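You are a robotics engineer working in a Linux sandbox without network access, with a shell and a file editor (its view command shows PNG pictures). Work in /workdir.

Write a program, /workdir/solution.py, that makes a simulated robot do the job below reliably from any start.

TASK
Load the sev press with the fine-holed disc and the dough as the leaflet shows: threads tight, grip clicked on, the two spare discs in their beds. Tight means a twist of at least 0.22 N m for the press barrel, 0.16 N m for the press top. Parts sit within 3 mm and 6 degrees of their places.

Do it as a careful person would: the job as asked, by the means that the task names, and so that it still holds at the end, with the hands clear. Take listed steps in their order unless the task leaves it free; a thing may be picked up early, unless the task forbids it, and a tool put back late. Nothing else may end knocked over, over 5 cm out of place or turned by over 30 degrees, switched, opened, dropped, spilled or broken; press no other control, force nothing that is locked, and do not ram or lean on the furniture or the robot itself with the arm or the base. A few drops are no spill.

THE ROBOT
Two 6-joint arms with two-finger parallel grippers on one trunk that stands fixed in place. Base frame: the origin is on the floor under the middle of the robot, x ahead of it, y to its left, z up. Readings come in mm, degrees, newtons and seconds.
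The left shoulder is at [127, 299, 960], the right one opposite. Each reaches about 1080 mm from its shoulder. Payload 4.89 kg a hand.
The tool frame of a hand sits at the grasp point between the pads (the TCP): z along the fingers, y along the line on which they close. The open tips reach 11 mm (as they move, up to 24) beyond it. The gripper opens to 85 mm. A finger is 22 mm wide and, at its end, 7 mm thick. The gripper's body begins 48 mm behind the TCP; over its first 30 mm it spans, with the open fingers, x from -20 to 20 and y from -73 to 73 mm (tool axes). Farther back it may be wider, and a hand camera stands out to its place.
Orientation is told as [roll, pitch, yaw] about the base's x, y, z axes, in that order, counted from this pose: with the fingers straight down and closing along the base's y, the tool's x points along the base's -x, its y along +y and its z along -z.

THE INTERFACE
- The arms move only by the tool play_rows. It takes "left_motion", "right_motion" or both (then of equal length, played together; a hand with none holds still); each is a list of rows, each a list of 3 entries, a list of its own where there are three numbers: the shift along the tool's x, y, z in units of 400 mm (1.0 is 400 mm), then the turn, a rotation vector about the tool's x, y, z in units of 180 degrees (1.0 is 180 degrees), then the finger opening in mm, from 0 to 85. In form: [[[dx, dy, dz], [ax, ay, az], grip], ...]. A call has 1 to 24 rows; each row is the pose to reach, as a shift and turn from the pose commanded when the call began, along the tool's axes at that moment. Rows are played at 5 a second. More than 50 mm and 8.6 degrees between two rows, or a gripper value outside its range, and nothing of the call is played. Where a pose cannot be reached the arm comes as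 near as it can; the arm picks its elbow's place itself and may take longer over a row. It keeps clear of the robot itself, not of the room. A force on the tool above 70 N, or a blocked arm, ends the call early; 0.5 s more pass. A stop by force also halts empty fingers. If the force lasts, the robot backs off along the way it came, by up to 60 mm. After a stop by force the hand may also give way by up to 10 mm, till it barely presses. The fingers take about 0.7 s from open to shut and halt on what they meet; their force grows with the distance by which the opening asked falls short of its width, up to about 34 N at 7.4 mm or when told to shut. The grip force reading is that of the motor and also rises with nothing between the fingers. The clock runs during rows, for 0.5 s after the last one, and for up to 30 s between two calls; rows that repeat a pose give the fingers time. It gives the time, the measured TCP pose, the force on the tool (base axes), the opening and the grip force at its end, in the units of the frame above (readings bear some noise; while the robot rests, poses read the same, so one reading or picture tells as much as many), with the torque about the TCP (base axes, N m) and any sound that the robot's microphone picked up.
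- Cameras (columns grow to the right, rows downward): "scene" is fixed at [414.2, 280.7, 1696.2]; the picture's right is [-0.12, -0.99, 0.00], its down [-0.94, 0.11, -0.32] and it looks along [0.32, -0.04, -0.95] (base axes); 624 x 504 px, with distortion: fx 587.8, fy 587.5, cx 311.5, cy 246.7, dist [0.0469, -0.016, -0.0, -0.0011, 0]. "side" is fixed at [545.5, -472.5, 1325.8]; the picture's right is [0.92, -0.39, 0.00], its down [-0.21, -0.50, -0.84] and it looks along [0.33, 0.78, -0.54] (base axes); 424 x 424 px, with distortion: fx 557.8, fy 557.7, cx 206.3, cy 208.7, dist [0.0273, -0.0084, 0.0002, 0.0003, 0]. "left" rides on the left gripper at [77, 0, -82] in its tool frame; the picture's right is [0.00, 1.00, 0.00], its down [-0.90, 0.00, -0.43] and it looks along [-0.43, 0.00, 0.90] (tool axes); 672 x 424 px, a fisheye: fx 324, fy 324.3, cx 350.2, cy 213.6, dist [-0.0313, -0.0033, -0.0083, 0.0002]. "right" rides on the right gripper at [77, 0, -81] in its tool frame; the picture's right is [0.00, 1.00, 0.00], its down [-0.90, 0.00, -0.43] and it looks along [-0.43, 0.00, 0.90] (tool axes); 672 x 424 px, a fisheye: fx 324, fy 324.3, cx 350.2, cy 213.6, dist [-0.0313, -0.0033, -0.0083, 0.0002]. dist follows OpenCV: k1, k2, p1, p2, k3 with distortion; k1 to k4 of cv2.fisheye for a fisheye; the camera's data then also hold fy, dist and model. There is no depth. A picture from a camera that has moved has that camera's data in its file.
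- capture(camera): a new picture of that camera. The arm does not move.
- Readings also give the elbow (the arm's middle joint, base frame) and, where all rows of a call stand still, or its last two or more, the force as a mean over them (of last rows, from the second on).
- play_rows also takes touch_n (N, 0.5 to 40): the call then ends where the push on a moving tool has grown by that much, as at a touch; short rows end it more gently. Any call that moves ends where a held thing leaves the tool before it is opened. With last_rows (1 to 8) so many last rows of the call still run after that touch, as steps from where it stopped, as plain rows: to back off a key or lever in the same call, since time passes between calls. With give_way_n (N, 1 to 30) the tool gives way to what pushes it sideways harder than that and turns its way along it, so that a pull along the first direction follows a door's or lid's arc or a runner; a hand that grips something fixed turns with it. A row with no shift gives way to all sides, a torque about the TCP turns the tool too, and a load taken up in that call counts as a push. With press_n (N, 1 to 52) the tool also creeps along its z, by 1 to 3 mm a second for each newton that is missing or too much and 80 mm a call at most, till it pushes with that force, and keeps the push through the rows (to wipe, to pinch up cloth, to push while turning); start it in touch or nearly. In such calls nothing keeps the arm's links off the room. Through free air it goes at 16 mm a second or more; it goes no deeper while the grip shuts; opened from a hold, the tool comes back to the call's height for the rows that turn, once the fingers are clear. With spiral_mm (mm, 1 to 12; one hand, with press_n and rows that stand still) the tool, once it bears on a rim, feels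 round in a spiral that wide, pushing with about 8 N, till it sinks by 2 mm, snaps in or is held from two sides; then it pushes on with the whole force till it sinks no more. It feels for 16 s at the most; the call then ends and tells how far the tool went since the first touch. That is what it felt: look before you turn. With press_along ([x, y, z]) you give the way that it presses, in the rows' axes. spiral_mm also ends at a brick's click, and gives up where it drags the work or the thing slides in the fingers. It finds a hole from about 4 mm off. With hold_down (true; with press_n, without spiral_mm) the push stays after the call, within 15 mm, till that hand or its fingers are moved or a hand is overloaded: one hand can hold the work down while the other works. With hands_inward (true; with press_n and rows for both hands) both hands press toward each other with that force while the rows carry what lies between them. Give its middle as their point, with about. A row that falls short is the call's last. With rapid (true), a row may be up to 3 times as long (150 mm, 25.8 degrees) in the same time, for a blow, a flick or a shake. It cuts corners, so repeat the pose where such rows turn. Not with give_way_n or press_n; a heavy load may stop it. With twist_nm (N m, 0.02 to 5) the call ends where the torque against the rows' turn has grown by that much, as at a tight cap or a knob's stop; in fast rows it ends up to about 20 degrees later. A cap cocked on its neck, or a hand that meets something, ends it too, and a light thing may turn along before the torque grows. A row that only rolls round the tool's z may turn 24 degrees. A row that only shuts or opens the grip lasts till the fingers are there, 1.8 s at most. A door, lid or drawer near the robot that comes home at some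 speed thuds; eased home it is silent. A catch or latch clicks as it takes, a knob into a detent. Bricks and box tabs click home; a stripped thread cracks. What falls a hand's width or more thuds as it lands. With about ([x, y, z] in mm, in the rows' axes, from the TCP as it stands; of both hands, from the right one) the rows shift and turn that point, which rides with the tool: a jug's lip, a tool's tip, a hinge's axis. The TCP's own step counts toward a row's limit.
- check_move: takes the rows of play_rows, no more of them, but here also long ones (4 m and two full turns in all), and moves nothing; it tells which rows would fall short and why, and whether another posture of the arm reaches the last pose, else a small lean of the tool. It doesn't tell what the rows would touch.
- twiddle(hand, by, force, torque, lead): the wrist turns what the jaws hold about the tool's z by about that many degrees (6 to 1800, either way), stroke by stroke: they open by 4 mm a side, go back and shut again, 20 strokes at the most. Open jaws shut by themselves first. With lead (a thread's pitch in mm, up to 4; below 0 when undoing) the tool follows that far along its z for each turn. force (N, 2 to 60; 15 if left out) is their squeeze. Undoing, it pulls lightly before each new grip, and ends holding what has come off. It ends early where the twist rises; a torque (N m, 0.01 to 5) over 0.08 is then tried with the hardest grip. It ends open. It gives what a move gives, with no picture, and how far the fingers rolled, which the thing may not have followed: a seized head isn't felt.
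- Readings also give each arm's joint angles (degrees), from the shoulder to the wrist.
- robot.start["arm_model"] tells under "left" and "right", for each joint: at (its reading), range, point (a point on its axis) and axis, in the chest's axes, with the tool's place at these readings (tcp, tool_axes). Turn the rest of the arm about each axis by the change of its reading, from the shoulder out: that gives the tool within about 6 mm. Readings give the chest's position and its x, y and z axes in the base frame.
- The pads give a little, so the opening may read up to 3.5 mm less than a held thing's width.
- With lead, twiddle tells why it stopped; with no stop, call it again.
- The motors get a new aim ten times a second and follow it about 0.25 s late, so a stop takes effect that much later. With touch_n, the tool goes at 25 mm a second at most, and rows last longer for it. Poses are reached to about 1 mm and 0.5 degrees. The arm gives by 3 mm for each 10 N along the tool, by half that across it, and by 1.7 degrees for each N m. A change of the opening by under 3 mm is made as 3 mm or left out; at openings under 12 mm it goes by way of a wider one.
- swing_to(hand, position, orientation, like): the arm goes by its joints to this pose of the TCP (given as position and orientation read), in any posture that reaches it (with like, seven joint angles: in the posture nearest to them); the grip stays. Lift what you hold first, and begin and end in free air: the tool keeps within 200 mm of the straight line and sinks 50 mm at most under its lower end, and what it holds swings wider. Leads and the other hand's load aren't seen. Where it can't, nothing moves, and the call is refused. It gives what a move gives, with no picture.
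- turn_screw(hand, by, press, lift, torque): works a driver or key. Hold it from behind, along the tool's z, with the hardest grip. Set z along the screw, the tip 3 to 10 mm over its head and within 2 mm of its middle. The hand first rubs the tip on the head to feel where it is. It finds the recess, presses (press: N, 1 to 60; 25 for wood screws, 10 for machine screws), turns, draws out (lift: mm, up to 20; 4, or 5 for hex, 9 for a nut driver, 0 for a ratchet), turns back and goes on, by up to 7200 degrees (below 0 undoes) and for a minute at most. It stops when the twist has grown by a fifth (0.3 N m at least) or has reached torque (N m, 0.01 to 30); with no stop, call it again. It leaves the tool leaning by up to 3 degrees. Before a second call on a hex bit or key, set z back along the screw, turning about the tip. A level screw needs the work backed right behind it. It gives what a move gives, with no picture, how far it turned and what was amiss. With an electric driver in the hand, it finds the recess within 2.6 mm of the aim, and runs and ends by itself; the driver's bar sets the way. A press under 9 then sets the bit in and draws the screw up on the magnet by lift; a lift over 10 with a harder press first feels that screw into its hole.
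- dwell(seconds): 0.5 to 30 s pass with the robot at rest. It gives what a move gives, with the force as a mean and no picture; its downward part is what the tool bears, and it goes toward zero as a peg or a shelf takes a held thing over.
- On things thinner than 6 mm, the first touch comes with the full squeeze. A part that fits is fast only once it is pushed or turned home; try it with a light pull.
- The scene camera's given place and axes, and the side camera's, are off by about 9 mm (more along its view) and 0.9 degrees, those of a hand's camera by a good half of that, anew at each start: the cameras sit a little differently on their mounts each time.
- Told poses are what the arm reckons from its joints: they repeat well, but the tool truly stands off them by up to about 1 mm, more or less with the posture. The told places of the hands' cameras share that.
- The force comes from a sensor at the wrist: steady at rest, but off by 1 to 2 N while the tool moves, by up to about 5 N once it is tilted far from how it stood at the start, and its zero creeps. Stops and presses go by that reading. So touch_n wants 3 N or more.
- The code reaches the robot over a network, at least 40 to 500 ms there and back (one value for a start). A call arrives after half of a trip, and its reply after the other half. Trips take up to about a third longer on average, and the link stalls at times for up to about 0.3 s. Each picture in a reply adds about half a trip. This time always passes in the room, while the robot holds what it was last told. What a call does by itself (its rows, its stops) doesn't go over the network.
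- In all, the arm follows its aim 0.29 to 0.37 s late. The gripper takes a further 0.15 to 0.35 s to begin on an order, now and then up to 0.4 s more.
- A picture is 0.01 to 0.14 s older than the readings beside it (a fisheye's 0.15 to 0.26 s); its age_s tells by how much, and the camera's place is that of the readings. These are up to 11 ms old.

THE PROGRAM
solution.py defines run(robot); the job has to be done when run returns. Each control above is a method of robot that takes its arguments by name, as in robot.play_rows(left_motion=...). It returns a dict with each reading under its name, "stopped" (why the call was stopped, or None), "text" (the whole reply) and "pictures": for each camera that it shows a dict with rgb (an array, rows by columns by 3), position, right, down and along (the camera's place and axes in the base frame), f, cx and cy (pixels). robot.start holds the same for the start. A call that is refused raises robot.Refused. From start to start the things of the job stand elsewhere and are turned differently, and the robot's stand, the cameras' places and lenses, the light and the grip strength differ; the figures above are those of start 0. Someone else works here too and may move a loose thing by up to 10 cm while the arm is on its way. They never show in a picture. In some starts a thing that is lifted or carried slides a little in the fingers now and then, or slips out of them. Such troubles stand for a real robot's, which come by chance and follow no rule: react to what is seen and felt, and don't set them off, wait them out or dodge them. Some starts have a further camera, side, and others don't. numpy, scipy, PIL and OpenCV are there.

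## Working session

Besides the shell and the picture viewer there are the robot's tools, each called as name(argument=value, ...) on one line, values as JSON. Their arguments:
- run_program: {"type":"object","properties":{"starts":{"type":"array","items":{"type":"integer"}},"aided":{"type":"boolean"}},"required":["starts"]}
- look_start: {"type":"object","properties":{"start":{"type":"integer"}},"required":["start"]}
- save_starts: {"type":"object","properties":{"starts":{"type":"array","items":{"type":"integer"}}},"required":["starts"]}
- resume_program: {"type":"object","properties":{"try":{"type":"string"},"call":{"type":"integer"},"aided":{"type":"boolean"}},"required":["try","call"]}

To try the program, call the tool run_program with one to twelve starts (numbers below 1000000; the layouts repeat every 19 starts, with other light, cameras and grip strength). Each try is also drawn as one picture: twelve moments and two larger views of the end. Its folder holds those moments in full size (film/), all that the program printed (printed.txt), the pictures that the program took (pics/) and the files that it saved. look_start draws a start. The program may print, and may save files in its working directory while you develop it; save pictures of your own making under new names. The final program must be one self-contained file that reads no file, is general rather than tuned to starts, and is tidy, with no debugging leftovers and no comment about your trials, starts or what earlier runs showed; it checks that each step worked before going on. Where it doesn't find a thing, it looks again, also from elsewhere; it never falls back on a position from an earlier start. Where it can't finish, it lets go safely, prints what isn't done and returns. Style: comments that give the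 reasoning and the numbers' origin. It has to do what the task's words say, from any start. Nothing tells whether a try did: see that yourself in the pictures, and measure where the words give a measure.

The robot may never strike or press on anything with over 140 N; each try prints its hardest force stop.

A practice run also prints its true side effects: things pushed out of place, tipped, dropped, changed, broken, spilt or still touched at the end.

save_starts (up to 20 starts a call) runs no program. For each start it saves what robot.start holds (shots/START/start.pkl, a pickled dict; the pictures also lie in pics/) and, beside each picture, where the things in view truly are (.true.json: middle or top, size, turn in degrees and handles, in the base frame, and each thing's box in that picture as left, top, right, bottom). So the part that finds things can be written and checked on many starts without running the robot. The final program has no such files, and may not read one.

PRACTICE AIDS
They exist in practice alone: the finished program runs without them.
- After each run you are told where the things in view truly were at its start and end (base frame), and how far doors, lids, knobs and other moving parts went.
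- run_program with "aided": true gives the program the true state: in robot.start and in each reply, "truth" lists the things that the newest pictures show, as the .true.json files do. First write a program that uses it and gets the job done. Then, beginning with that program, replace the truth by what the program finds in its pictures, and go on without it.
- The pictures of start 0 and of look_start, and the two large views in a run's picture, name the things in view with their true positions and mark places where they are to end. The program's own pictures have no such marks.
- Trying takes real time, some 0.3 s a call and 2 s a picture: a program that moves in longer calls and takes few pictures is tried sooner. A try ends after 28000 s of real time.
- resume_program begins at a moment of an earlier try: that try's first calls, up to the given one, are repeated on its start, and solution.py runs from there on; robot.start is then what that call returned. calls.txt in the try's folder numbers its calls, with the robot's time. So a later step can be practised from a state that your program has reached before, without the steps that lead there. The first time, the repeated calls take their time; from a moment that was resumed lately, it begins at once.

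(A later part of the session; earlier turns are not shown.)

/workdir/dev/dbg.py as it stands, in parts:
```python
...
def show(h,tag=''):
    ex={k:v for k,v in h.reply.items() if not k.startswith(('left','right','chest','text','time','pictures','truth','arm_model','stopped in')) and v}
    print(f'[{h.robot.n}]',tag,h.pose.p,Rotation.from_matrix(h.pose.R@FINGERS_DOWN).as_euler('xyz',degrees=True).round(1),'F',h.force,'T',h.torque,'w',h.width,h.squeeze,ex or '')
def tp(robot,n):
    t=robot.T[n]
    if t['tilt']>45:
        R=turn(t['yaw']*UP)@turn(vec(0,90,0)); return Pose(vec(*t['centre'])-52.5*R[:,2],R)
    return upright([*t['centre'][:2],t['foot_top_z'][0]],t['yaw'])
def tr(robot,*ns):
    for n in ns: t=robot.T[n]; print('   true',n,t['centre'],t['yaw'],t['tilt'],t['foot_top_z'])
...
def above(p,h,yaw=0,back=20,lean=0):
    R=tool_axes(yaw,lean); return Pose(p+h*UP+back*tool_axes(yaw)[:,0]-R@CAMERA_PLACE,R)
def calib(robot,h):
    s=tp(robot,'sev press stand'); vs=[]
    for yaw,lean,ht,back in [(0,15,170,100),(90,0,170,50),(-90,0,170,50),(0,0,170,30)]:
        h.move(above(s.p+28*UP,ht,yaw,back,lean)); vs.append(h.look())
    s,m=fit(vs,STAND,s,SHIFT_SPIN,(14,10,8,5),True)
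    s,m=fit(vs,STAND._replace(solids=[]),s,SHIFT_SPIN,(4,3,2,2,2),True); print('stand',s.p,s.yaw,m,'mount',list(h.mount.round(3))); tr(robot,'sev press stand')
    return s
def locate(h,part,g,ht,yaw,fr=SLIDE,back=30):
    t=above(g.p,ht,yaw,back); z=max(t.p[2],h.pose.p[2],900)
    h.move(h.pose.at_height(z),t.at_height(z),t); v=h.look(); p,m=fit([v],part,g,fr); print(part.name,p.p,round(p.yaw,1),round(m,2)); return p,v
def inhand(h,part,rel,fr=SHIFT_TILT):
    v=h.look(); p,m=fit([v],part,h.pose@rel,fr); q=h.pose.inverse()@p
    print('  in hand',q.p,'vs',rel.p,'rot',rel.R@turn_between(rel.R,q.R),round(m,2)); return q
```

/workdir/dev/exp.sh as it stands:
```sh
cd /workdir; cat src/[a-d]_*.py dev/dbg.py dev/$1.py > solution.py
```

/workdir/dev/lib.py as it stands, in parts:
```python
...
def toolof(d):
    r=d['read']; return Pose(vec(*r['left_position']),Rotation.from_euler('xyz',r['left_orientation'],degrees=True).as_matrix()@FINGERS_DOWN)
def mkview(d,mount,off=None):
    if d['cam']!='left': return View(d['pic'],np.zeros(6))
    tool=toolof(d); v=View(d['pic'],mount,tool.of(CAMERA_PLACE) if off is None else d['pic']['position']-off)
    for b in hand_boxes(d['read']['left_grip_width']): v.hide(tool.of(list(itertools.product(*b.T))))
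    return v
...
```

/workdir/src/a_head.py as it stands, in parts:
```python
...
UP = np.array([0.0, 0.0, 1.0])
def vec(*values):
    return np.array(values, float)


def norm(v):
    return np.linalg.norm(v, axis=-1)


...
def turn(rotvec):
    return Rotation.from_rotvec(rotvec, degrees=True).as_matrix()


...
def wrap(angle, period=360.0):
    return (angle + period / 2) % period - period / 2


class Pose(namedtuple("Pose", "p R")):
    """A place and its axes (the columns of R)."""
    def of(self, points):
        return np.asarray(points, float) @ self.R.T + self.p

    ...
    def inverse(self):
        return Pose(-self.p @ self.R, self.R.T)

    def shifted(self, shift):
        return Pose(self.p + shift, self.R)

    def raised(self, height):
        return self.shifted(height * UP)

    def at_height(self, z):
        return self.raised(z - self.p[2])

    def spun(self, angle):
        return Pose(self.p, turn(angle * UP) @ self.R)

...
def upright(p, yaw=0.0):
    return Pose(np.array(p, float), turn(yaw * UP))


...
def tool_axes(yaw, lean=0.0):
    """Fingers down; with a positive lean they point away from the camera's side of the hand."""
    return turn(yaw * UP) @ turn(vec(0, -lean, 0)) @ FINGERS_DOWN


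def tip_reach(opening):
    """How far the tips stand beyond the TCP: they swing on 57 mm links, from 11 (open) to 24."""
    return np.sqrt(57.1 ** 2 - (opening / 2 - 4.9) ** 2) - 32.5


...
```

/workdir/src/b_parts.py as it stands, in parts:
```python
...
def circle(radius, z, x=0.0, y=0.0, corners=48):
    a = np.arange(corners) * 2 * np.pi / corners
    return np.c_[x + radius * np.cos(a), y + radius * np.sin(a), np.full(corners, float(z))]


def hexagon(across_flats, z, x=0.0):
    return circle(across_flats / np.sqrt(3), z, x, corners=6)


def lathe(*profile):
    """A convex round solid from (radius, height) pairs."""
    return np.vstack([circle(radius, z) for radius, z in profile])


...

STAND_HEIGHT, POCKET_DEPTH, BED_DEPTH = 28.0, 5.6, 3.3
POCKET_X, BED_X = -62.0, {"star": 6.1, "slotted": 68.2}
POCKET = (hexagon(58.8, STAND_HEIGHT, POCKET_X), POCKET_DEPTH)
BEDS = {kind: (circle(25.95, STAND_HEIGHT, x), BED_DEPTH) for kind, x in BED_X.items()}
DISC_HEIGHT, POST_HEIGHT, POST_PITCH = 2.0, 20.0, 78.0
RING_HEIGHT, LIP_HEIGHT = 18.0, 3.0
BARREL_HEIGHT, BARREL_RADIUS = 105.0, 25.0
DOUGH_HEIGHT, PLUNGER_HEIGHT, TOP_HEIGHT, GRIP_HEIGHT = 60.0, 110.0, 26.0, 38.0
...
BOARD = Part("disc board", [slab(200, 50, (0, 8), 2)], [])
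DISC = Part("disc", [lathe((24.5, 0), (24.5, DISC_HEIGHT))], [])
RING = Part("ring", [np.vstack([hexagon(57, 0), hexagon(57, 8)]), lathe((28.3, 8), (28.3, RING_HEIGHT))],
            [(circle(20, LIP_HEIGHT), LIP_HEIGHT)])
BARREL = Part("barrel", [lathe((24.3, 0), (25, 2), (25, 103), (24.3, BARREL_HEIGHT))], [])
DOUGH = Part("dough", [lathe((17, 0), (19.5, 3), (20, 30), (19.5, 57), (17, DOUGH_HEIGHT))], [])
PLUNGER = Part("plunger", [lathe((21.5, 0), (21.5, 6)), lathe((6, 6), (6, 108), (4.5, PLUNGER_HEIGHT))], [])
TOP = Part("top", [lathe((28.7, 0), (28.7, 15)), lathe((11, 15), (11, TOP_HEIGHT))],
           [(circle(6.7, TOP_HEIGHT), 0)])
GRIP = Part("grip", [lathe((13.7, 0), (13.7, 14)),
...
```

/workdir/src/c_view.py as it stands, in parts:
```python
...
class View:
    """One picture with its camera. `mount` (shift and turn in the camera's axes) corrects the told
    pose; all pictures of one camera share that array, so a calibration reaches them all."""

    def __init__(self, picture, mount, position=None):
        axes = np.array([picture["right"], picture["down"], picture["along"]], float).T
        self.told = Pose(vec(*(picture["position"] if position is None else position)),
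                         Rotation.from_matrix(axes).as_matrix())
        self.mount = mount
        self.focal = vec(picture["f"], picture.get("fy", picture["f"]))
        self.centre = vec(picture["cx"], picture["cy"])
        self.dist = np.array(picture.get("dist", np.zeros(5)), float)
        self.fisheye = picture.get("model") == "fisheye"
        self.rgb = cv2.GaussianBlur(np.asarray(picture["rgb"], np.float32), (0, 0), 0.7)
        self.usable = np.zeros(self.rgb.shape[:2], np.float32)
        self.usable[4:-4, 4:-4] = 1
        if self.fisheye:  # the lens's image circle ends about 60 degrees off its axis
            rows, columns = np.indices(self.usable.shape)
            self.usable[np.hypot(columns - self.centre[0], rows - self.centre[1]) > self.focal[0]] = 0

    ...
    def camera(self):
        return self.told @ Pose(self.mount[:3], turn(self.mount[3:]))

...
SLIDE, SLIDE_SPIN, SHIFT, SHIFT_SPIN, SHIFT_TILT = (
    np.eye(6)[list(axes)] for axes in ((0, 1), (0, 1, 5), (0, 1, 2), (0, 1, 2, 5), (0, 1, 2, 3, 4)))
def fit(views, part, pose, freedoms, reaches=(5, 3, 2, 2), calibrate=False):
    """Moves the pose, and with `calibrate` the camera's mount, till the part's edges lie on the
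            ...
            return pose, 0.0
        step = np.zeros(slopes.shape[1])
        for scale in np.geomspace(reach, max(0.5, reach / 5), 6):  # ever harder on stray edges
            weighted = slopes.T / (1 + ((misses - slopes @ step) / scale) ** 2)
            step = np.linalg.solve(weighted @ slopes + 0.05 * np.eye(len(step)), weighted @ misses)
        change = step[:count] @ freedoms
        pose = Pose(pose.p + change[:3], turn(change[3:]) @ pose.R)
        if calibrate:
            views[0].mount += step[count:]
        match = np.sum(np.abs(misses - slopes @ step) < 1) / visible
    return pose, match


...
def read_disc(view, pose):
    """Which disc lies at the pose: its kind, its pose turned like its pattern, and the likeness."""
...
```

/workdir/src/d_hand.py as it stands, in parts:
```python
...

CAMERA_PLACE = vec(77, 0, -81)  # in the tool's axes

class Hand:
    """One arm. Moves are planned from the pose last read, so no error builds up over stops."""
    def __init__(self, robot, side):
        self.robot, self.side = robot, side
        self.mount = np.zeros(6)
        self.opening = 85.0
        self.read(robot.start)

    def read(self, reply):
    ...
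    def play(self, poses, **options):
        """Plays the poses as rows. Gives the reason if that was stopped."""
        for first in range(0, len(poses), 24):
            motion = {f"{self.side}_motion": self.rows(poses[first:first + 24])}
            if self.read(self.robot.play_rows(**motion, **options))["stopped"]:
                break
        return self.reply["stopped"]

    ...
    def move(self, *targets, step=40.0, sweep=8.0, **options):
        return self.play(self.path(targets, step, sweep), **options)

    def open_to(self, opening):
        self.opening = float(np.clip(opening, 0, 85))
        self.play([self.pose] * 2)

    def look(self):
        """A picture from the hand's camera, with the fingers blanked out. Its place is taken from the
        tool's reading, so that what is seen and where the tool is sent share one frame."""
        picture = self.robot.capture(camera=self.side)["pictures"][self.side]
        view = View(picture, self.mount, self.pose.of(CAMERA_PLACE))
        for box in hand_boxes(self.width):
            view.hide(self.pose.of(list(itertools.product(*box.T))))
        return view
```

View /workdir/tmp/a.png

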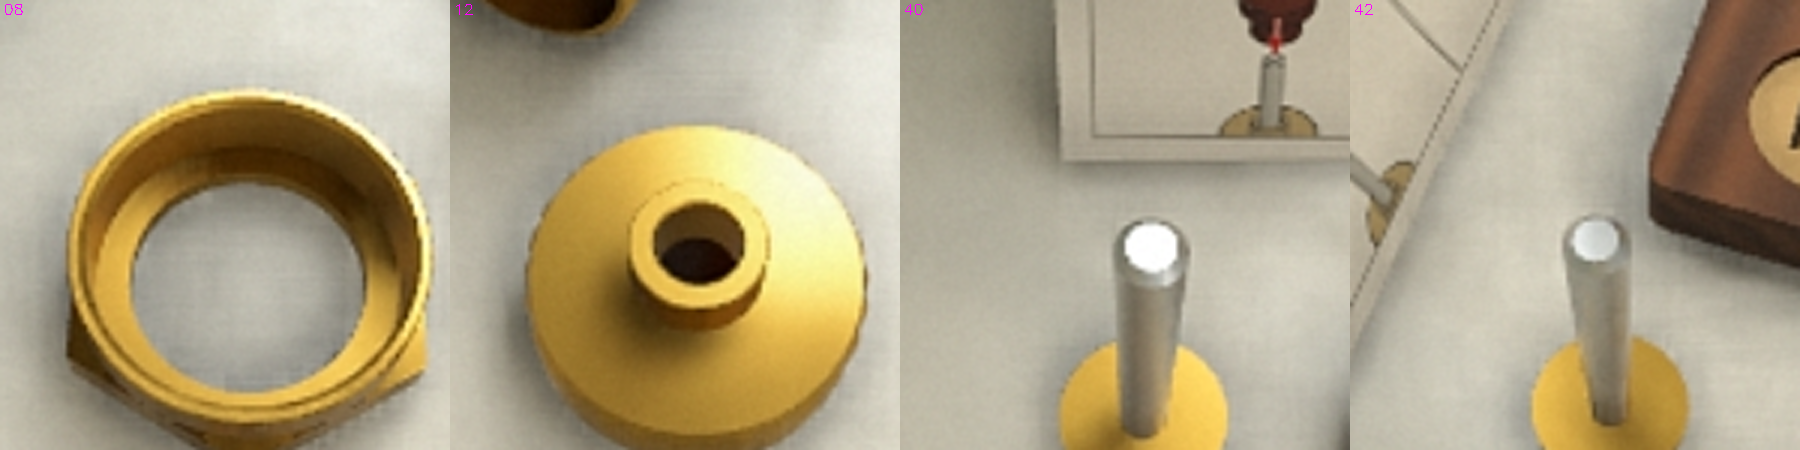

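View /workdir/tmp/b.png

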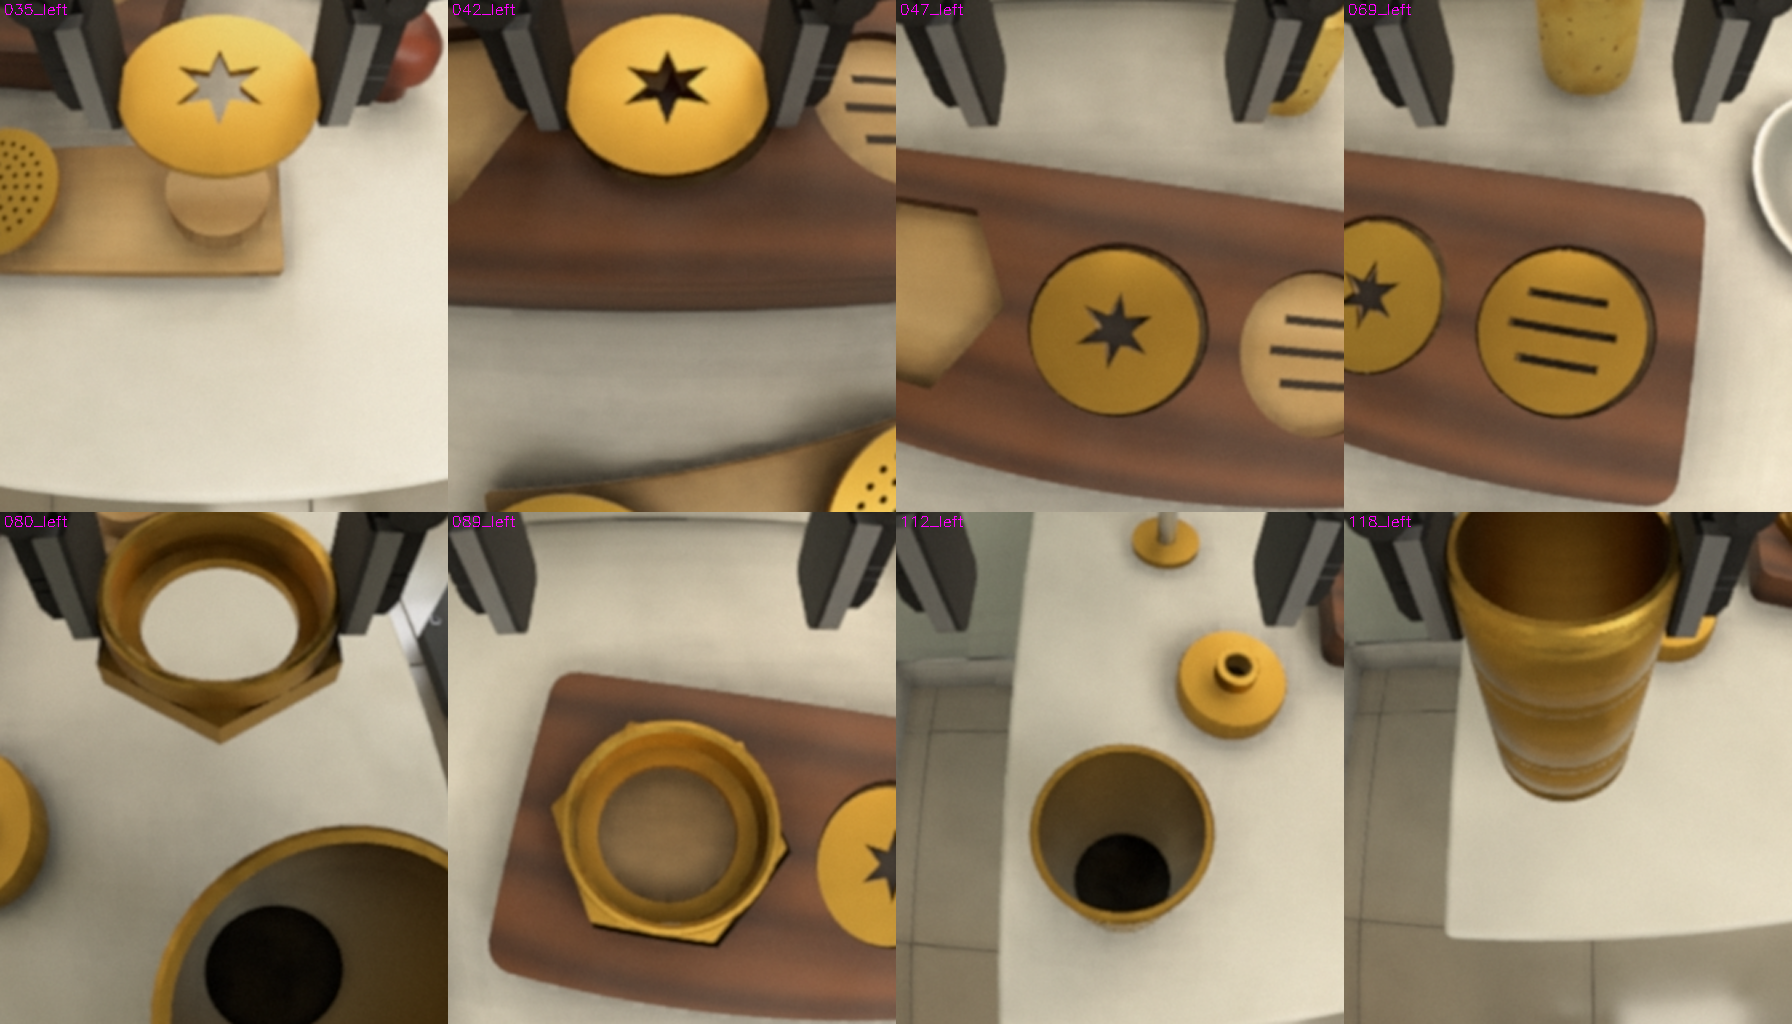

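```bash
cd /workdir
python3 - <<'EOF'
import re
p='/workdir/src/b_parts.py'; s=open(p).read()
s=s.replace("28.0, 5.6, 3.3","28.0, 6.0, 4.0").replace('{"star": 6.1, "slotted": 68.2}','{"star": 6.0, "slotted": 68.0}')
s=s.replace("POCKET = (hexagon(58.8, STAND_HEIGHT, POCKET_X), POCKET_DEPTH)","POCKET = (hexagon(58.7, STAND_HEIGHT - 0.4, POCKET_X), POCKET_DEPTH - 0.4)")
s=s.replace("(circle(25.95, STAND_HEIGHT, x), BED_DEPTH)","(circle(25.9, STAND_HEIGHT - 0.4, x), BED_DEPTH - 0.6)")
s=s.replace("DISC_HEIGHT, POST_HEIGHT, POST_PITCH = 2.0","DISC_HEIGHT, POST_HEIGHT, POST_PITCH = 2.4").replace("RING_HEIGHT, LIP_HEIGHT = 18.0, 3.0","RING_HEIGHT, LIP_HEIGHT = 18.4, 3.4")
s=s.replace("[lathe((24.5, 0), (24.5, DISC_HEIGHT))]","[circle(24.6, DISC_HEIGHT)]").replace("hexagon(57, 8)]), lathe((28.3, 8)","hexagon(57, 9)]), lathe((28.3, 9)")
s=s.replace("lathe((28.7, 0), (28.7, 15)), lathe((11, 15)","lathe((28.7, 0), (28.7, 13)), lathe((11, 13)").replace("circle(6.7, TOP_HEIGHT)","circle(7.1, TOP_HEIGHT - 0.5)")
open(p,'w').write(s)
p='/workdir/src/c_view.py'; s=open(p).read()
s=s.replace('''    """One picture with its camera. `mount` (shift and turn in the camera's axes) corrects the told
    pose; all pictures of one camera share that array, so a calibration reaches them all."""

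    def __init__(self, picture, mount, position=None):''','''    """One picture with its camera. `mount` corrects the told pose: a shift and a turn in the camera's
    axes, then a shift in the base's. A camera's pictures share it, so a calibration reaches them all."""

    def __init__(self, picture, mount):''')
s=s.replace('''        self.told = Pose(vec(*(picture["position"] if position is None else position)),
                         Rotation.from_matrix(axes).as_matrix())''','''        self.told = Pose(vec(*picture["position"]), Rotation.from_matrix(axes).as_matrix())''')
s=s.replace("return self.told @ Pose(self.mount[:3], turn(self.mount[3:]))","return self.told.shifted(self.mount[6:]) @ Pose(self.mount[:3], turn(self.mount[3:6]))")
s=s.replace("views[0].mount += step[count:]","views[0].mount[:6] += step[count:]")
open(p,'w').write(s)
p='/workdir/src/d_hand.py'; s=open(p).read()
s=s.replace("vec(77, 0, -81)","vec(76.9, 0, -81.4)").replace("self.mount = np.zeros(6)","self.mount, self.frame_offsets = np.zeros(9), []")
s=s.replace('''        """A picture from the hand's camera, with the fingers blanked out. Its place is taken from the
        tool's reading, so that what is seen and where the tool is sent share one frame."""''','''        """A picture from the hand's camera, with the fingers blanked out. The camera's told place and
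        the tool's differ by a steady mm or so; that is taken out, so that sight and motion agree."""''')
s=s.replace("        view = View(picture, self.mount, self.pose.of(CAMERA_PLACE))\n","""        self.frame_offsets.append(self.pose.of(CAMERA_PLACE) - picture["position"])
        self.mount[6:] = np.mean(self.frame_offsets, 0)
        view = View(picture, self.mount)
""")
open(p,'w').write(s)
p='/workdir/dev/lib.py'; s=open(p).read()
s=s.replace("def mkview(d,mount,off=None):","def mount0(D): return np.r_[np.zeros(6),np.mean([toolof(d).of(CAMERA_PLACE)-d['pic']['position'] for d in D if d['cam']=='left'],0)]\ndef mkview(d,mount):").replace("np.zeros(6))\n    tool","np.zeros(9))\n    tool").replace(",tool.of(CAMERA_PLACE) if off is None else d['pic']['position']-off","")
open(p,'w').write(s)
p='/workdir/dev/dbg.py'; s=open(p).read()
s=s.replace("[(0,15,170,100),(90,0,170,50),(-90,0,170,50),(0,0,170,30)]","[(0,20,170,170),(90,0,260,60),(90,0,135,60),(0,0,135,30),(-90,0,135,60),(-90,0,260,60)]").replace("list(h.mount.round(3))","h.mount.round(3).tolist()")
s=s.replace("ex={k:v for","ex={k:(v[:60] if isinstance(v,str) and 'changed by' in v else v) for")
s+='''
def settle(h,rel,target,tol=.3):
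    for i in range(6):
        e=target.p-h.pose.of(rel.p)
        if norm(e[:2])<tol: break
        h.move(h.pose.shifted(e))
    print('   settle',i,e)
'''
open(p,'w').write(s)
EOF
cat > dev/e2.py <<'EOF'
def main(robot):
    h=Hand(robot,'left'); r=Hand(robot,'right'); r.move(Pose(vec(480,-330,1080),tool_axes(0)))
    s=calib(robot,h); z0=s.p[2]
    def disc(name,target,zrim,depth):
        g=tp(robot,name); g=g.at_height(z0+20); yaw=wrap(g.yaw+90,180)
        h.opening=62
        p,v=locate(h,DISC,g,135,yaw); k,p,l=read_disc(v,p); print(k,p.yaw,l)
        t=Pose(p.p+(tip_reach(49)-depth)*UP,tool_axes(yaw)); h.move(t.raised(30),t.raised(5)); h.move(t); show(h,'at')
        h.open_to(40); show(h,'shut'); rel=h.pose.inverse()@p; rel.p[1]=0
        h.move(t.raised(50),step=15); show(h,'lift'); inhand(h,DISC,rel); q=rel
        target=target.spun(p.yaw-target.yaw)
        t=(target@q.inverse()).at_height(zrim+tip_reach(49)); h.move(t.raised(40),t.raised(8),step=20); h.move(t.raised(2.5),step=3); settle(h,q,t.raised(2.5)@q); show(h,'hover'); print('   want',t.p)
        h.move(h.pose.raised(-6),step=.7,touch_n=3); show(h,'touch'); inhand(h,DISC,q)
        h.open_to(56); show(h,'open'); h.move(t.raised(40)); p,v=locate(h,DISC,target,150,0); tr(robot,name); print('   target',target.p,target.yaw)
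    h.opening=75; g=tp(robot,'six-sided ring').at_height(z0); p,v=locate(h,RING,g,150,0,SLIDE_SPIN)
    yaw=wrap(p.yaw+90,60)-90; t=Pose(p.p+(tip_reach(57)+9)*UP,tool_axes(yaw)); h.move(h.pose.raised(60),t.raised(110),t.raised(5)); h.move(t); h.open_to(45); show(h,'ring shut'); rel=h.pose.inverse()@p; rel.p[1]=0
    h.move(t.raised(60),step=15); inhand(h,RING,rel); q=rel
    seat=s@upright((POCKET_X,0,28-POCKET_DEPTH)); seat=seat.spun(wrap(seat.yaw-p.yaw,60)+p.yaw-seat.yaw)
    t=seat@q.inverse(); h.move(t.raised(40),t.raised(14),step=20); h.move(t.raised(8),step=3); settle(h,q,seat.raised(8).shifted(vec(1.5,0,0))); show(h,'hover'); print('   want',t.p)
    h.move(h.pose.raised(-11),step=1,touch_n=4); show(h,'touch')
    h.play([h.pose]*3,press_n=10,spiral_mm=3); show(h,'spiral')
    h.open_to(66); h.move(t.raised(40)); ring,v=locate(h,RING,seat,150,0,SLIDE_SPIN); tr(robot,'six-sided ring','sev press stand'); print('   target',seat.p,seat.yaw)
    disc('fine-holed disc',ring.raised(3.4),ring.p[2]+18.4,2)
    h.opening=70; g=tp(robot,'press barrel').at_height(z0); p,v=locate(h,BARREL,g,240,0)
    t=Pose(p.p+(tip_reach(50)+75)*UP,tool_axes(0)); h.move(t.raised(50),t.raised(5)); h.move(t); h.open_to(40); show(h,'barrel shut'); rel=h.pose.inverse()@p; rel.p[1]=0
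    h.move(t.raised(60),step=15); inhand(h,BARREL,rel); q=rel
    g=Pose(ring.p+18.4*UP,p.R).spun(150); t=g@q.inverse(); h.move(t.raised(20),step=20); h.move(t.raised(3),step=5); settle(h,q,g.raised(3)); show(h,'hover'); print('   want',t.p)
    h.move(h.pose.raised(-18),step=1,touch_n=4); show(h,'touch'); h.look(); tr(robot,'press barrel')
    h.play([h.pose]*3,press_n=8,spiral_mm=2); show(h,'spiral'); h.look(); tr(robot,'press barrel')
    for i in range(6):
        h.move(h.pose.spun(-50),press_n=6,twist_nm=.2); show(h,'turn')
    h.look(); tr(robot,'press barrel','sev press stand')
EOF
sh dev/exp.sh e2; cat > dev/last.sh <<'EOF'
cd /workdir; cut -c1-${2:-260} $(ls -d runs/* | tail -1)/printed.txt | head -${1:-100}
EOF
```

```text
(no output)
```

run_program(starts=[5], aided=true)

```text
start 5: the program ran to its end; ended at 170 s after 78 calls; force stops 0; side effects: sev barrel is still touched; picture: runs/006_start5/film.png
truly, at the start (base frame, mm): sev press stand middle [864.0, 233.0, 754.0], turned -100.0 degrees; six-sided ring middle [727.0, 374.0, 749.0], turned -38.0 degrees; fine-holed disc middle [750.0, 190.0, 761.0], turned -90.0 degrees; potato dough roll middle [972.0, 155.0, 770.0], turned 102.0 degrees; plunger middle [925.0, 431.0, 795.0], turned 21.0 degrees; star disc middle [749.0, 112.0, 761.0], turned -90.0 degrees; slotted disc middle [750.0, 268.0, 761.0], turned -90.0 degrees; press barrel middle [723.0, 462.0, 792.0], turned 166.0 degrees; press top middle [820.0, 403.0, 753.0], turned 97.0 degrees; wooden palm grip middle [812.0, 41.0, 759.0], turned -86.0 degrees; folded blue t-shirt middle [875.0, -178.0, 771.0], turned -89.0 degrees; folded blue t-shirt middle [873.0, -175.0, 750.0], turned -91.0 degrees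; disc board middle [750.0, 190.0, 750.0], turned -90.0 degrees; steel saucer middle [907.0, 50.0, 745.0], turned 180.0 degrees
truly, at the end (base frame, mm): sev press stand middle [862.0, 232.0, 754.0], turned -100.0 degrees; six-sided ring middle [873.0, 293.0, 770.0], turned -40.0 degrees; fine-holed disc middle [874.0, 293.0, 767.0], turned -92.0 degrees; potato dough roll middle [972.0, 155.0, 770.0], turned 102.0 degrees; plunger middle [925.0, 431.0, 795.0], turned 21.0 degrees; star disc middle [749.0, 112.0, 761.0], turned -90.0 degrees; slotted disc middle [750.0, 268.0, 761.0], turned -90.0 degrees; press barrel middle [874.0, 293.0, 825.0], turned 19.0 degrees; press top middle [820.0, 403.0, 753.0], turned 97.0 degrees; wooden palm grip middle [812.0, 41.0, 759.0], turned -86.0 degrees; disc board middle [750.0, 190.0, 750.0], turned -90.0 degrees; sev press leaflet middle [1120.0, 234.0, 873.0], turned -92.0 degrees; steel saucer middle [907.0, 50.0, 745.0], turned 180.0 degrees
4 188.5 780.8] [ 0.4  0.3 -0.3] F [0.  0.9 1. ] T [-0.1   0.01  0.  ] w 48.8 36.1 
[40] lift [749.7 189.  831.2] [-0.1  0.2  0.2] F [ 0.5  0.1 -0.8] T [-0.01  0.07 -0.01] w 48.8 35.7 
  in hand [ 1.66 -0.09 17.23] vs [ 0.45  0.   18.71] rot [-0.34 -1.37 -0.  ] 1.0
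   settle 5 [0.8  0.18 0.23]
[49] hover [874.3 292.3 805.6] [ 0.3  0.5 -0.3] F [ 0.1  0.5 -0.4] T [-0.08  0.02 -0.01] w 48.8 36.0 
   want [874.03 291.25 803.63]
[50] touch [874.5 292.1 800.4] [ 0.3  0.5 -0.3] F [ 0.3  0.3 -0.1] T [-0.07  0.03  0.01] w 48.8 36.3 
  in hand [ 2.25 -0.2  15.5 ] vs [ 0.45  0.   18.71] rot [0.82 1.27 0.01] 0.96
[52] open [874.4 292.2 800.4] [ 0.3  0.5 -0.3] F [ 0.  -0.1  0.1] T [-0.01  0.    0.01] w 56.3 0.1 
disc [872.93 292.05 767.5 ] -90.0 0.58
   true fine-holed disc [873.0, 293.0, 766.0] -91.0 0 [765.0, 767.0]
   target [873.49 291.38 767.5 ] -89.99999999999999
barrel [723.21 460.65 742.1 ] 166.0 0.97
[60] barrel shut [723.  461.  837.3] [ 0.3  0.  -0.3] F [0.7 0.6 1. ] T [-0.07  0.06  0.01] w 49.3 31.1 
  in hand [-0.91 -0.61 96.85] vs [-0.22  0.   95.2 ] rot [ 0.21 -0.16  0.  ] 0.91
   settle 3 [ 0.07 -0.18  0.4 ]
[67] hover [874.  291.8 880.3] [  0.3  -0.1 149.6] F [ 0.3  0.2 -2.6] T [-0.03  0.03  0.01] w 49.3 30.5 
   want [873.93 291.7  877.7 ]
[68] touch [874.  292.  876.9] [  0.2  -0.1 149.6] F [ 0.2  0.4 -1.7] T [-0.04  0.01  0.01] w 49.3 30.3 {'stopped': 'stopped in row 8 (left hand): the force on the tool changed '}
   true press barrel [873.0, 292.0, 826.0] -42.0 0 [773.0, 879.0]
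[70] spiral [874.2 292.2 876.6] [  0.4   0.  150.8] F [-3.3 -0.6  5.4] T [-0.01  0.22  0.01] w 48.8 30.9 {'the left tool went since the first touch': [0.2, 0.4, -0.1]}
   true press barrel [873.0, 293.0, 826.0] -40.0 1 [773.0, 879.0]
[72] turn [874.6 291.9 876.6] [  0.6  -0.1 100.1] F [-2.7 -0.3  3.8] T [-0.15  0.23  0.04] w 48.8 30.8 
[73] turn [874.3 292.5 876.2] [ 0.3  0.  50. ] F [-2.9 -1.2  1.8] T [-0.07  0.23  0.04] w 48.8 30.9 
[74] turn [874.4 291.8 875.9] [ 0.1 -0.1  0.1] F [-1.1 -2.3  1.5] T [-0.36  0.03  0.04] w 48.8 31.5 
[75] turn [874.1 292.4 875.4] [ -0.1   0.1 -50.2] F [-3.8 -0.7  2.8] T [-0.31  0.22  0.03] w 48.8 30.5 
[76] turn [874.3 292.6 875. ] [ -0.1   0.4 -99.9] F [-3.2 -0.9  2.8] T [-0.08  0.26  0.04] w 48.8 30.9 
[77] turn [875.1 292.1 875. ] [  -0.1    0.5 -150.1] F [-2.8 -0.9  5. ] T [-0.25  0.13  0.04] w 48.8 30.9 
   true press barrel [874.0, 293.0, 825.0] 19.0 1 [772.0, 878.0]
   true sev press stand [862.0, 232.0, 754.0] -100.0 0 [740.0, 768.0]
```

```bash
sh /workdir/dev/last.sh 32 400
```

```text
stand [863.78 231.42 742.1 ] -99.94925796278022 0.9454717875770507 mount [-0.871, -0.306, -2.762, -0.434, 0.179, 0.681, 1.04, -0.239, 0.301]
   true sev press stand [864.0, 233.0, 754.0] -100.0 0 [740.0, 768.0]
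ring [727.25 372.91 742.1 ] -37.9 1.0
[18] ring shut [727.6 373.1 770.7] [  0.    0.1 -97.7] F [0.1 0.  0. ] T [-0.01  0.02  0.  ] w 56.1 36.2 
  in hand [-0.6   0.13 29.14] vs [-0.29  0.   28.6 ] rot [-0.39 -0.89 -0.  ] 0.76
   settle 5 [-0.45  0.1   0.1 ]
[28] hover [875.6 292.5 800.2] [  -0.2   -0.1 -100. ] F [ 0.1  0.4 -1. ] T [-0.07  0.02  0.  ] w 56.1 36.8 
   want [874.53 292.72 792.7 ]
[29] touch [875.6 292.8 791.7] [  -0.2    0.  -100. ] F [-0.7  0.6  1.1] T [-0.07 -0.13  0.  ] w 56.1 36.9 {'stopped': 'stopped in row 12 (left hand): the force on the tool changed'}
[30] spiral [873.3 292.  788.9] [  0.1  -0.7 -97.3] F [-10.   -8.3   8.5] T [-0.08 -0.05 -0.23] w 56.1 36.9 {'the left tool went since the first touch': [-2.4, -0.6, -2.8]}
ring [873.49 291.38 764.1 ] -38.0 0.95
   true six-sided ring [873.0, 292.0, 770.0] -38.0 0 [761.0, 779.0]
   true sev press stand [862.0, 232.0, 754.0] -100.0 0 [740.0, 768.0]
   target [874.49 292.49 764.1 ] -39.94925796278024
disc [749.85 188.65 762.1 ] -90.0 0.99
fine -89.99999999999999 0.9212613934206448
[38] at [750.4 188.3 780.5] [-0.1  0.3 -0.3] F [0.3 0.5 0.1] T [-0.08  0.05  0.  ] w 62.5 0.1 
[39] shut [750.4 188.5 780.8] [ 0.4  0.3 -0.3] F [0.  0.9 1. ] T [-0.1   0.01  0.  ] w 48.8 36.1 
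[40] lift [749.7 189.  831.2] [-0.1  0.2  0.2] F [ 0.5  0.1 -0.8] T [-0.01  0.07 -0.01] w 48.8 35.7 
  in hand [ 1.66 -0.09 17.23] vs [ 0.45  0.   18.71] rot [-0.34 -1.37 -0.  ] 1.0
   settle 5 [0.8  0.18 0.23]
[49] hover [874.3 292.3 805.6] [ 0.3  0.5 -0.3] F [ 0.1  0.5 -0.4] T [-0.08  0.02 -0.01] w 48.8 36.0 
   want [874.03 291.25 803.63]
[50] touch [874.5 292.1 800.4] [ 0.3  0.5 -0.3] F [ 0.3  0.3 -0.1] T [-0.07  0.03  0.01] w 48.8 36.3 
  in hand [ 2.25 -0.2  15.5 ] vs [ 0.45  0.   18.71] rot [0.82 1.27 0.01] 0.96
[52] open [874.4 292.2 800.4] [ 0.3  0.5 -0.3] F [ 0.  -0.1  0.1] T [-0.01  0.    0.01] w 56.3 0.1 
disc [872.93 292.05 767.5 ] -90.0 0.58
   true fine-holed disc [873.0, 293.0, 766.0] -91.0 0 [765.0, 767.0]
   target [873.49 291.38 767.5 ] -89.99999999999999
barrel [723.21 460.65 742.1 ] 166.0 0.97
[60] barrel shut [723.  461.  837.3] [ 0.3  0.  -0.3] F [0.7 0.6 1. ] T [-0.07  0.06  0.01] w 49.3 31.1 
  in hand [-0.91 -0.61 96.85] vs [-0.22  0.   95.2 ] rot [ 0.21 -0.16  0.  ] 0.91
```

```bash
cd /workdir
python3 - <<'EOF'
p='/workdir/src/b_parts.py'; s=open(p).read()
s=s.replace("28.0, 6.0, 4.0","28.0, 7.0, 4.0").replace("POCKET_DEPTH - 0.4)","POCKET_DEPTH - 1.4)")
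open(p,'w').write(s)
p='/workdir/src/d_hand.py'; s=open(p).read()
s=s.replace("""        picture = self.robot.capture""","""        self.play([self.pose])  # a picture is up to 0.26 s older than its pose: come to rest first
        picture = self.robot.capture""")
open(p,'w').write(s)
s=open('/workdir/dev/e2.py').read()
s=s.replace(".shifted(vec(1.5,0,0))","").replace("h.play([h.pose]*3,press_n=10,spiral_mm=3); show(h,'spiral')","if h.pose.p[2]>t.p[2]+2: h.play([h.pose]*3,press_n=10,spiral_mm=3); show(h,'spiral')")
s=s.replace("    h.play([h.pose]*3,press_n=8,spiral_mm=2); show(h,'spiral'); h.look(); tr(robot,'press barrel')\n","")
s=s.replace("for i in range(6):\n        h.move(h.pose.spun(-50)","for i in range(2):\n        h.move(h.pose.spun(-150)")
s+='''    h.open_to(60); h.move(h.pose.spun(150),sweep=20)
    h.read(robot.twiddle(hand='left',by=1400,force=20,torque=0.35,lead=2)); show(h,'twiddle'); h.look(); tr(robot,'press barrel','sev press stand')
    h.open_to(40); show(h,'shut'); h.play([h.pose]*8,press_n=25); show(h,'press')
    for i in range(6):
        h.play([h.pose.spun(-1),h.pose.spun(-2)]+[h.pose.spun(-3)]*3,press_n=25,twist_nm=.4); show(h,'tight')
        if abs(h.torque[2])>.4: break
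    h.open_to(70); h.move(h.pose.raised(80)); h.look(); tr(robot,'press barrel','sev press stand')
    b,v=locate(h,BARREL,ring.raised(6),240,0)
'''
open('/workdir/dev/e3.py','w').write(s)
EOF
sh dev/exp.sh e3
```

```text
(no output)
```

run_program(starts=[5], aided=true)

```text
start 5: the program ran to its end; ended at 242 s after 103 calls; force stops 0; side effects: none; picture: runs/007_start5/film.png
truly, at the start (base frame, mm): sev press stand middle [864.0, 233.0, 754.0], turned -100.0 degrees; six-sided ring middle [727.0, 374.0, 749.0], turned -38.0 degrees; fine-holed disc middle [750.0, 190.0, 761.0], turned -90.0 degrees; potato dough roll middle [972.0, 155.0, 770.0], turned 102.0 degrees; plunger middle [925.0, 431.0, 795.0], turned 21.0 degrees; star disc middle [749.0, 112.0, 761.0], turned -90.0 degrees; slotted disc middle [750.0, 268.0, 761.0], turned -90.0 degrees; press barrel middle [723.0, 462.0, 792.0], turned 166.0 degrees; press top middle [820.0, 403.0, 753.0], turned 97.0 degrees; wooden palm grip middle [812.0, 41.0, 759.0], turned -86.0 degrees; folded blue t-shirt middle [875.0, -178.0, 771.0], turned -89.0 degrees; folded blue t-shirt middle [873.0, -175.0, 750.0], turned -91.0 degrees; disc board middle [750.0, 190.0, 750.0], turned -90.0 degrees; steel saucer middle [907.0, 50.0, 745.0], turned 180.0 degrees
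truly, at the end (base frame, mm): sev press stand middle [864.0, 233.0, 754.0], turned -100.0 degrees; six-sided ring middle [875.0, 294.0, 770.0], turned -41.0 degrees; fine-holed disc middle [874.0, 294.0, 766.0], turned -99.0 degrees; potato dough roll middle [972.0, 155.0, 770.0], turned 102.0 degrees; plunger middle [925.0, 431.0, 795.0], turned 21.0 degrees; star disc middle [749.0, 112.0, 761.0], turned -90.0 degrees; slotted disc middle [750.0, 268.0, 761.0], turned -90.0 degrees; press barrel middle [875.0, 294.0, 820.0], turned -49.0 degrees; press top middle [820.0, 403.0, 753.0], turned 97.0 degrees; wooden palm grip middle [812.0, 41.0, 759.0], turned -86.0 degrees; sev press leaflet middle [1120.0, 234.0, 873.0], turned -92.0 degrees; disc board middle [750.0, 190.0, 750.0], turned -90.0 degrees; steel saucer middle [907.0, 50.0, 745.0], turned 180.0 degrees
0.5] F [-0.2  0.   1.3] T [-0.01 -0.04 -0.02] w 48.8 35.8 {'stopped': 'stopped in row 9 (left hand): the force on the tool changed '}
  in hand [ 2.93 -0.6  15.84] vs [-0.34  0.   19.38] rot [-0.75  1.54 -0.  ] 0.95
[60] open [874.5 292.2 800.3] [ 0.   0.2 -0.5] F [0.3 0.1 0.2] T [-0.02  0.04 -0.01] w 56.1 0.0 
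disc [874.15 291.84 764.62] -90.0 0.64
   true fine-holed disc [874.0, 293.0, 766.0] -98.0 0 [765.0, 767.0]
   target [874.52 292.35 764.62] -89.99999999999999
barrel [723.05 460.59 740.22] 166.0 0.99
[70] barrel shut [723.  460.5 835.8] [-0.1  0.   0. ] F [0.4 0.9 1. ] T [-0.03  0.05  0.01] w 49.3 32.9 
  in hand [-0.33 -0.04 96.95] vs [-0.05  0.   95.58] rot [-0.13 -0.13  0.  ] 0.94
   settle 4 [ 0.19 -0.02  0.1 ]
[79] hover [874.8 292.1 878.1] [  0.   -0.3 150.1] F [-0.2  0.  -2.5] T [-0.01 -0.02  0.01] w 48.8 31.0 
   want [874.48 292.18 875.2 ]
[80] touch [875.2 292.2 869.7] [  0.1  -0.3 150.1] F [ 0.3  0.2 -2.3] T [-0.05  0.07  0.01] w 48.8 31.6 {'stopped': 'stopped in row 11 (left hand): the force on the tool changed'}
   true press barrel [875.0, 293.0, 826.0] -41.0 0 [773.0, 879.0]
[83] turn [875.1 292.2 869. ] [ 0.  -0.5  0.2] F [0.8 0.4 2.5] T [-0.22  0.02  0.04] w 48.8 31.5 
[84] turn [874.8 292.2 867.7] [   0.    -0.4 -149.8] F [0.2 0.6 2.9] T [-0.06  0.01  0.03] w 48.8 31.3 
   true press barrel [875.0, 293.0, 824.0] 19.0 0 [772.0, 877.0]
   true sev press stand [864.0, 233.0, 754.0] -100.0 0 [740.0, 768.0]
[89] twiddle [874.6 292.6 862.4] [  0.   -1.2 -24.5] F [-0.3  0.3  0.5] T [-0.04 -0.05  0.  ] w 74.4 0.1 {'stopped': 'the twist at the wrist rose to the torque asked for', 'fingers rolled': 794.0, 'strokes': 7}
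   true press barrel [874.0, 293.0, 820.0] -46.0 0 [767.0, 872.0]
   true sev press stand [864.0, 233.0, 754.0] -100.0 0 [740.0, 768.0]
[92] shut [874.6 292.6 862.4] [  0.   -1.2 -24.5] F [-0.1  0.   0.5] T [-0.02 -0.01  0.  ] w 49.9 32.6 
[93] press [875.9 292.1 853.8] [  0.   -1.6 -24.6] F [-0.8 -1.8 18.4] T [-0.1   0.09 -0.03] w 49.9 33.3 
[94] tight [876.4 291.8 846.6] [  0.2  -1.3 -27.7] F [-1.8 -1.2 18.2] T [-0.12  0.02 -0.1 ] w 49.9 33.7 
[95] tight [876.4 291.8 842.3] [  0.2  -1.5 -30.3] F [-4.1 -1.5 24.1] T [-0.03  0.08  0.22] w 49.5 33.0 
[96] tight [876.9 292.2 842.3] [  0.2  -1.5 -32.8] F [-5.6  0.3 26.2] T [-0.01  0.08  0.48] w 49.5 33.0 
   true press barrel [875.0, 294.0, 820.0] -49.0 0 [767.0, 872.0]
   true sev press stand [864.0, 233.0, 754.0] -100.0 0 [740.0, 768.0]
barrel [873.3  293.31 767.22] -40.1 0.57
```

```bash
sh /workdir/dev/last.sh 26 400
```

```text
stand [863.78 231.33 740.22] -99.94888065148697 0.9337121212121212 mount [-1.098, -1.311, -1.144, -0.479, 0.198, 0.656, 1.005, -0.25, 0.1]
   true sev press stand [864.0, 233.0, 754.0] -100.0 0 [740.0, 768.0]
ring [726.97 372.6  740.22] -37.6 1.0
[25] ring shut [726.1 371.8 769.2] [ -0.4   0.1 -97.7] F [-0.1  0.1  0.7] T [-0.03  0.07 -0.02] w 56.1 36.8 
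  in hand [ 0.69  0.12 29.36] vs [ 0.86  0.   28.98] rot [-0.86 -0.88 -0.01] 0.78
   settle 4 [ 0.21  0.09 -0.3 ]
[34] hover [874.5 291.5 798.5] [ -0.7  -0.2 -99.9] F [ 0.2  0.4 -0.5] T [-0.07  0.03 -0.01] w 56.1 36.4 
   want [874.53 291.47 790.19]
[35] touch [874.7 291.4 790.2] [ -0.6  -0.1 -99.9] F [ 0.  -0.2  1. ] T [ 0.04 -0.05  0.  ] w 56.1 37.3 {'stopped': 'stopped in row 12 (left hand): the force on the tool changed'}
ring [874.52 292.35 761.22] -40.1 0.96
   true six-sided ring [874.0, 293.0, 770.0] -40.0 0 [761.0, 779.0]
   true sev press stand [864.0, 233.0, 754.0] -100.0 0 [740.0, 768.0]
   target [874.49 292.4  761.22] -39.94888065148699
disc [749.64 188.45 760.22] -90.0 0.96
fine -89.99999999999999 0.9452723578567171
[45] at [749.2 188.7 779.1] [0.  0.  0.3] F [0.  0.2 0.4] T [-0.03  0.    0.01] w 62.5 0.0 
[46] shut [749.3 188.6 779.6] [ 0.   0.  -0.2] F [ 0.1 -0.1  0.6] T [0.03 0.03 0.  ] w 48.8 36.2 
[47] lift [749.8 188.6 828.7] [ 0.  -0.1  0.3] F [-0.1 -0.2 -0.8] T [ 0.02 -0.01 -0.03] w 48.8 35.5 
  in hand [ 0.67 -0.1  19.22] vs [-0.34  0.   19.38] rot [-0.02 -0.11 -0.  ] 0.98
   settle 5 [-0.15  0.19 -0.45]
[56] hover [874.4 292.2 803.7] [-0.1  0.2 -0.5] F [ 0.1  0.  -0.2] T [-0.01  0.02 -0.01] w 48.8 35.5 
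   want [874.18 292.35 800.75]
[57] touch [874.5 292.2 800.2] [ 0.   0.2 -0.5] F [-0.2  0.   1.3] T [-0.01 -0.04 -0.02] w 48.8 35.8 {'stopped': 'stopped in row 9 (left hand): the force on the tool changed '}
  in hand [ 2.93 -0.6  15.84] vs [-0.34  0.   19.38] rot [-0.75  1.54 -0.  ] 0.95
[60] open [874.5 292.2 800.3] [ 0.   0.2 -0.5] F [0.3 0.1 0.2] T [-0.02  0.04 -0.01] w 56.1 0.0 
disc [874.15 291.84 764.62] -90.0 0.64
```

```bash
cd /workdir
cat > dev/e4.py <<'EOF'
def main(robot):
    h=Hand(robot,'left'); h.mount[:]=[-1.098, -1.311, -1.144, -0.479, 0.198, 0.656, 1.005, -0.25, 0.1]; h.frame_offsets=[h.mount[6:].copy()]*20; z0=740.2
    axis=vec(874.6,292.4,872.5)
    h.move(Pose(vec(820,200,950),tool_axes(0)))
    g=upright((972,153.5,z0)); R=tool_axes(-10,20); t=Pose(g.p+49*UP-R[:,2]*(tip_reach(36)-9),R); h.opening=62
    h.move(t.shifted(vec(-20,0,50))); v=h.look(); p,m=fit([v],DOUGH,g,SLIDE); print(p.p,m); t=t.shifted(p.p-g.p)
    h.move(t.raised(25),t,step=15); show(h,'at')
    for w in (41,38,35,32):
        h.open_to(w); show(h,'w%d'%w)
    rel=h.pose.inverse()@p; rel.p[1]=0
    h.move(t.raised(25),step=10); show(h,'lift'); inhand(h,DOUGH,rel)
    g=Pose(axis,p.R); t2=g@rel.inverse(); h.move(t.shifted(vec(-60,0,150)),t2.raised(20),step=25); show(h,'over'); q=inhand(h,DOUGH,rel); tr(robot,'potato dough roll')
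    h.move(t2.raised(3),step=5); settle(h,rel,g.raised(3),.5)
    h.move(h.pose.raised(-45),step=1.5,touch_n=3); show(h,'touch'); print(t2.p); h.look(); tr(robot,'potato dough roll')
    h.open_to(55); show(h,'open'); h.move(h.pose.raised(40)); h.move(above(axis,135,0,30)); h.look(); tr(robot,'potato dough roll')
    g=upright((925,429.5,z0)); h.opening=40
    t=Pose(g.p+(tip_reach(12)+70)*UP,tool_axes(0)); h.move(t.raised(60).shifted(vec(-30,0,30)),t.raised(55)); v=h.look(); p,m=fit([v],PLUNGER,g,SLIDE); print(p.p,m); t=t.shifted(p.p-g.p)
    h.move(t.raised(5),step=15); h.move(t); h.open_to(3); show(h,'shut'); rel=h.pose.inverse()@p; rel.p[1]=0
    h.move(t.raised(25),step=10); show(h,'lift'); inhand(h,PLUNGER,rel)
    g=Pose(axis,p.R); t2=g@rel.inverse(); h.move(t.shifted(vec(-40,-30,145)),t2.raised(10),step=25); show(h,'over'); q=inhand(h,PLUNGER,rel)
    h.move(t2.raised(3),step=5); settle(h,rel,g.raised(3),.4)
    h.move(h.pose.raised(-60),step=1.5,touch_n=3); show(h,'touch'); print(t2.p); h.look(); tr(robot,'plunger','potato dough roll')
    h.open_to(40); show(h,'open'); h.move(h.pose.raised(55)); h.look(); tr(robot,'plunger'); h.opening=85
    for yaw in (-60,60):
        h.move(Pose(h.pose.p,tool_axes(yaw))); show(h); h.look()
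    g=upright((820,401.5,z0)); h.opening=75; h.move(Pose(vec(800,400,975),tool_axes(0))); p,v=locate(h,TOP,g,160,0)
    t=Pose(p.p+(tip_reach(57)+4)*UP,tool_axes(0)); h.move(t.raised(40),t.raised(5),step=20); h.move(t); h.open_to(45); show(h,'shut'); rel=h.pose.inverse()@p; rel.p[1]=0
    h.move(t.raised(40),step=15); inhand(h,TOP,rel)
    g=Pose(axis,p.R).spun(150); t2=g@rel.inverse(); h.move(t.raised(210).spun(150),t2.raised(75),step=25); show(h,'over'); settle(h,rel,g.raised(70),.4); print(t2.p)
    h.move(h.pose.raised(-30),step=1.5,touch_n=3); show(h,'touch'); h.look(); tr(robot,'plunger','press top')
    h.move(h.pose.raised(-55),step=1.5,touch_n=4); show(h,'touch'); h.look(); tr(robot,'plunger','press top')
EOF
sh dev/exp.sh e4
```

```text
(no output)
```

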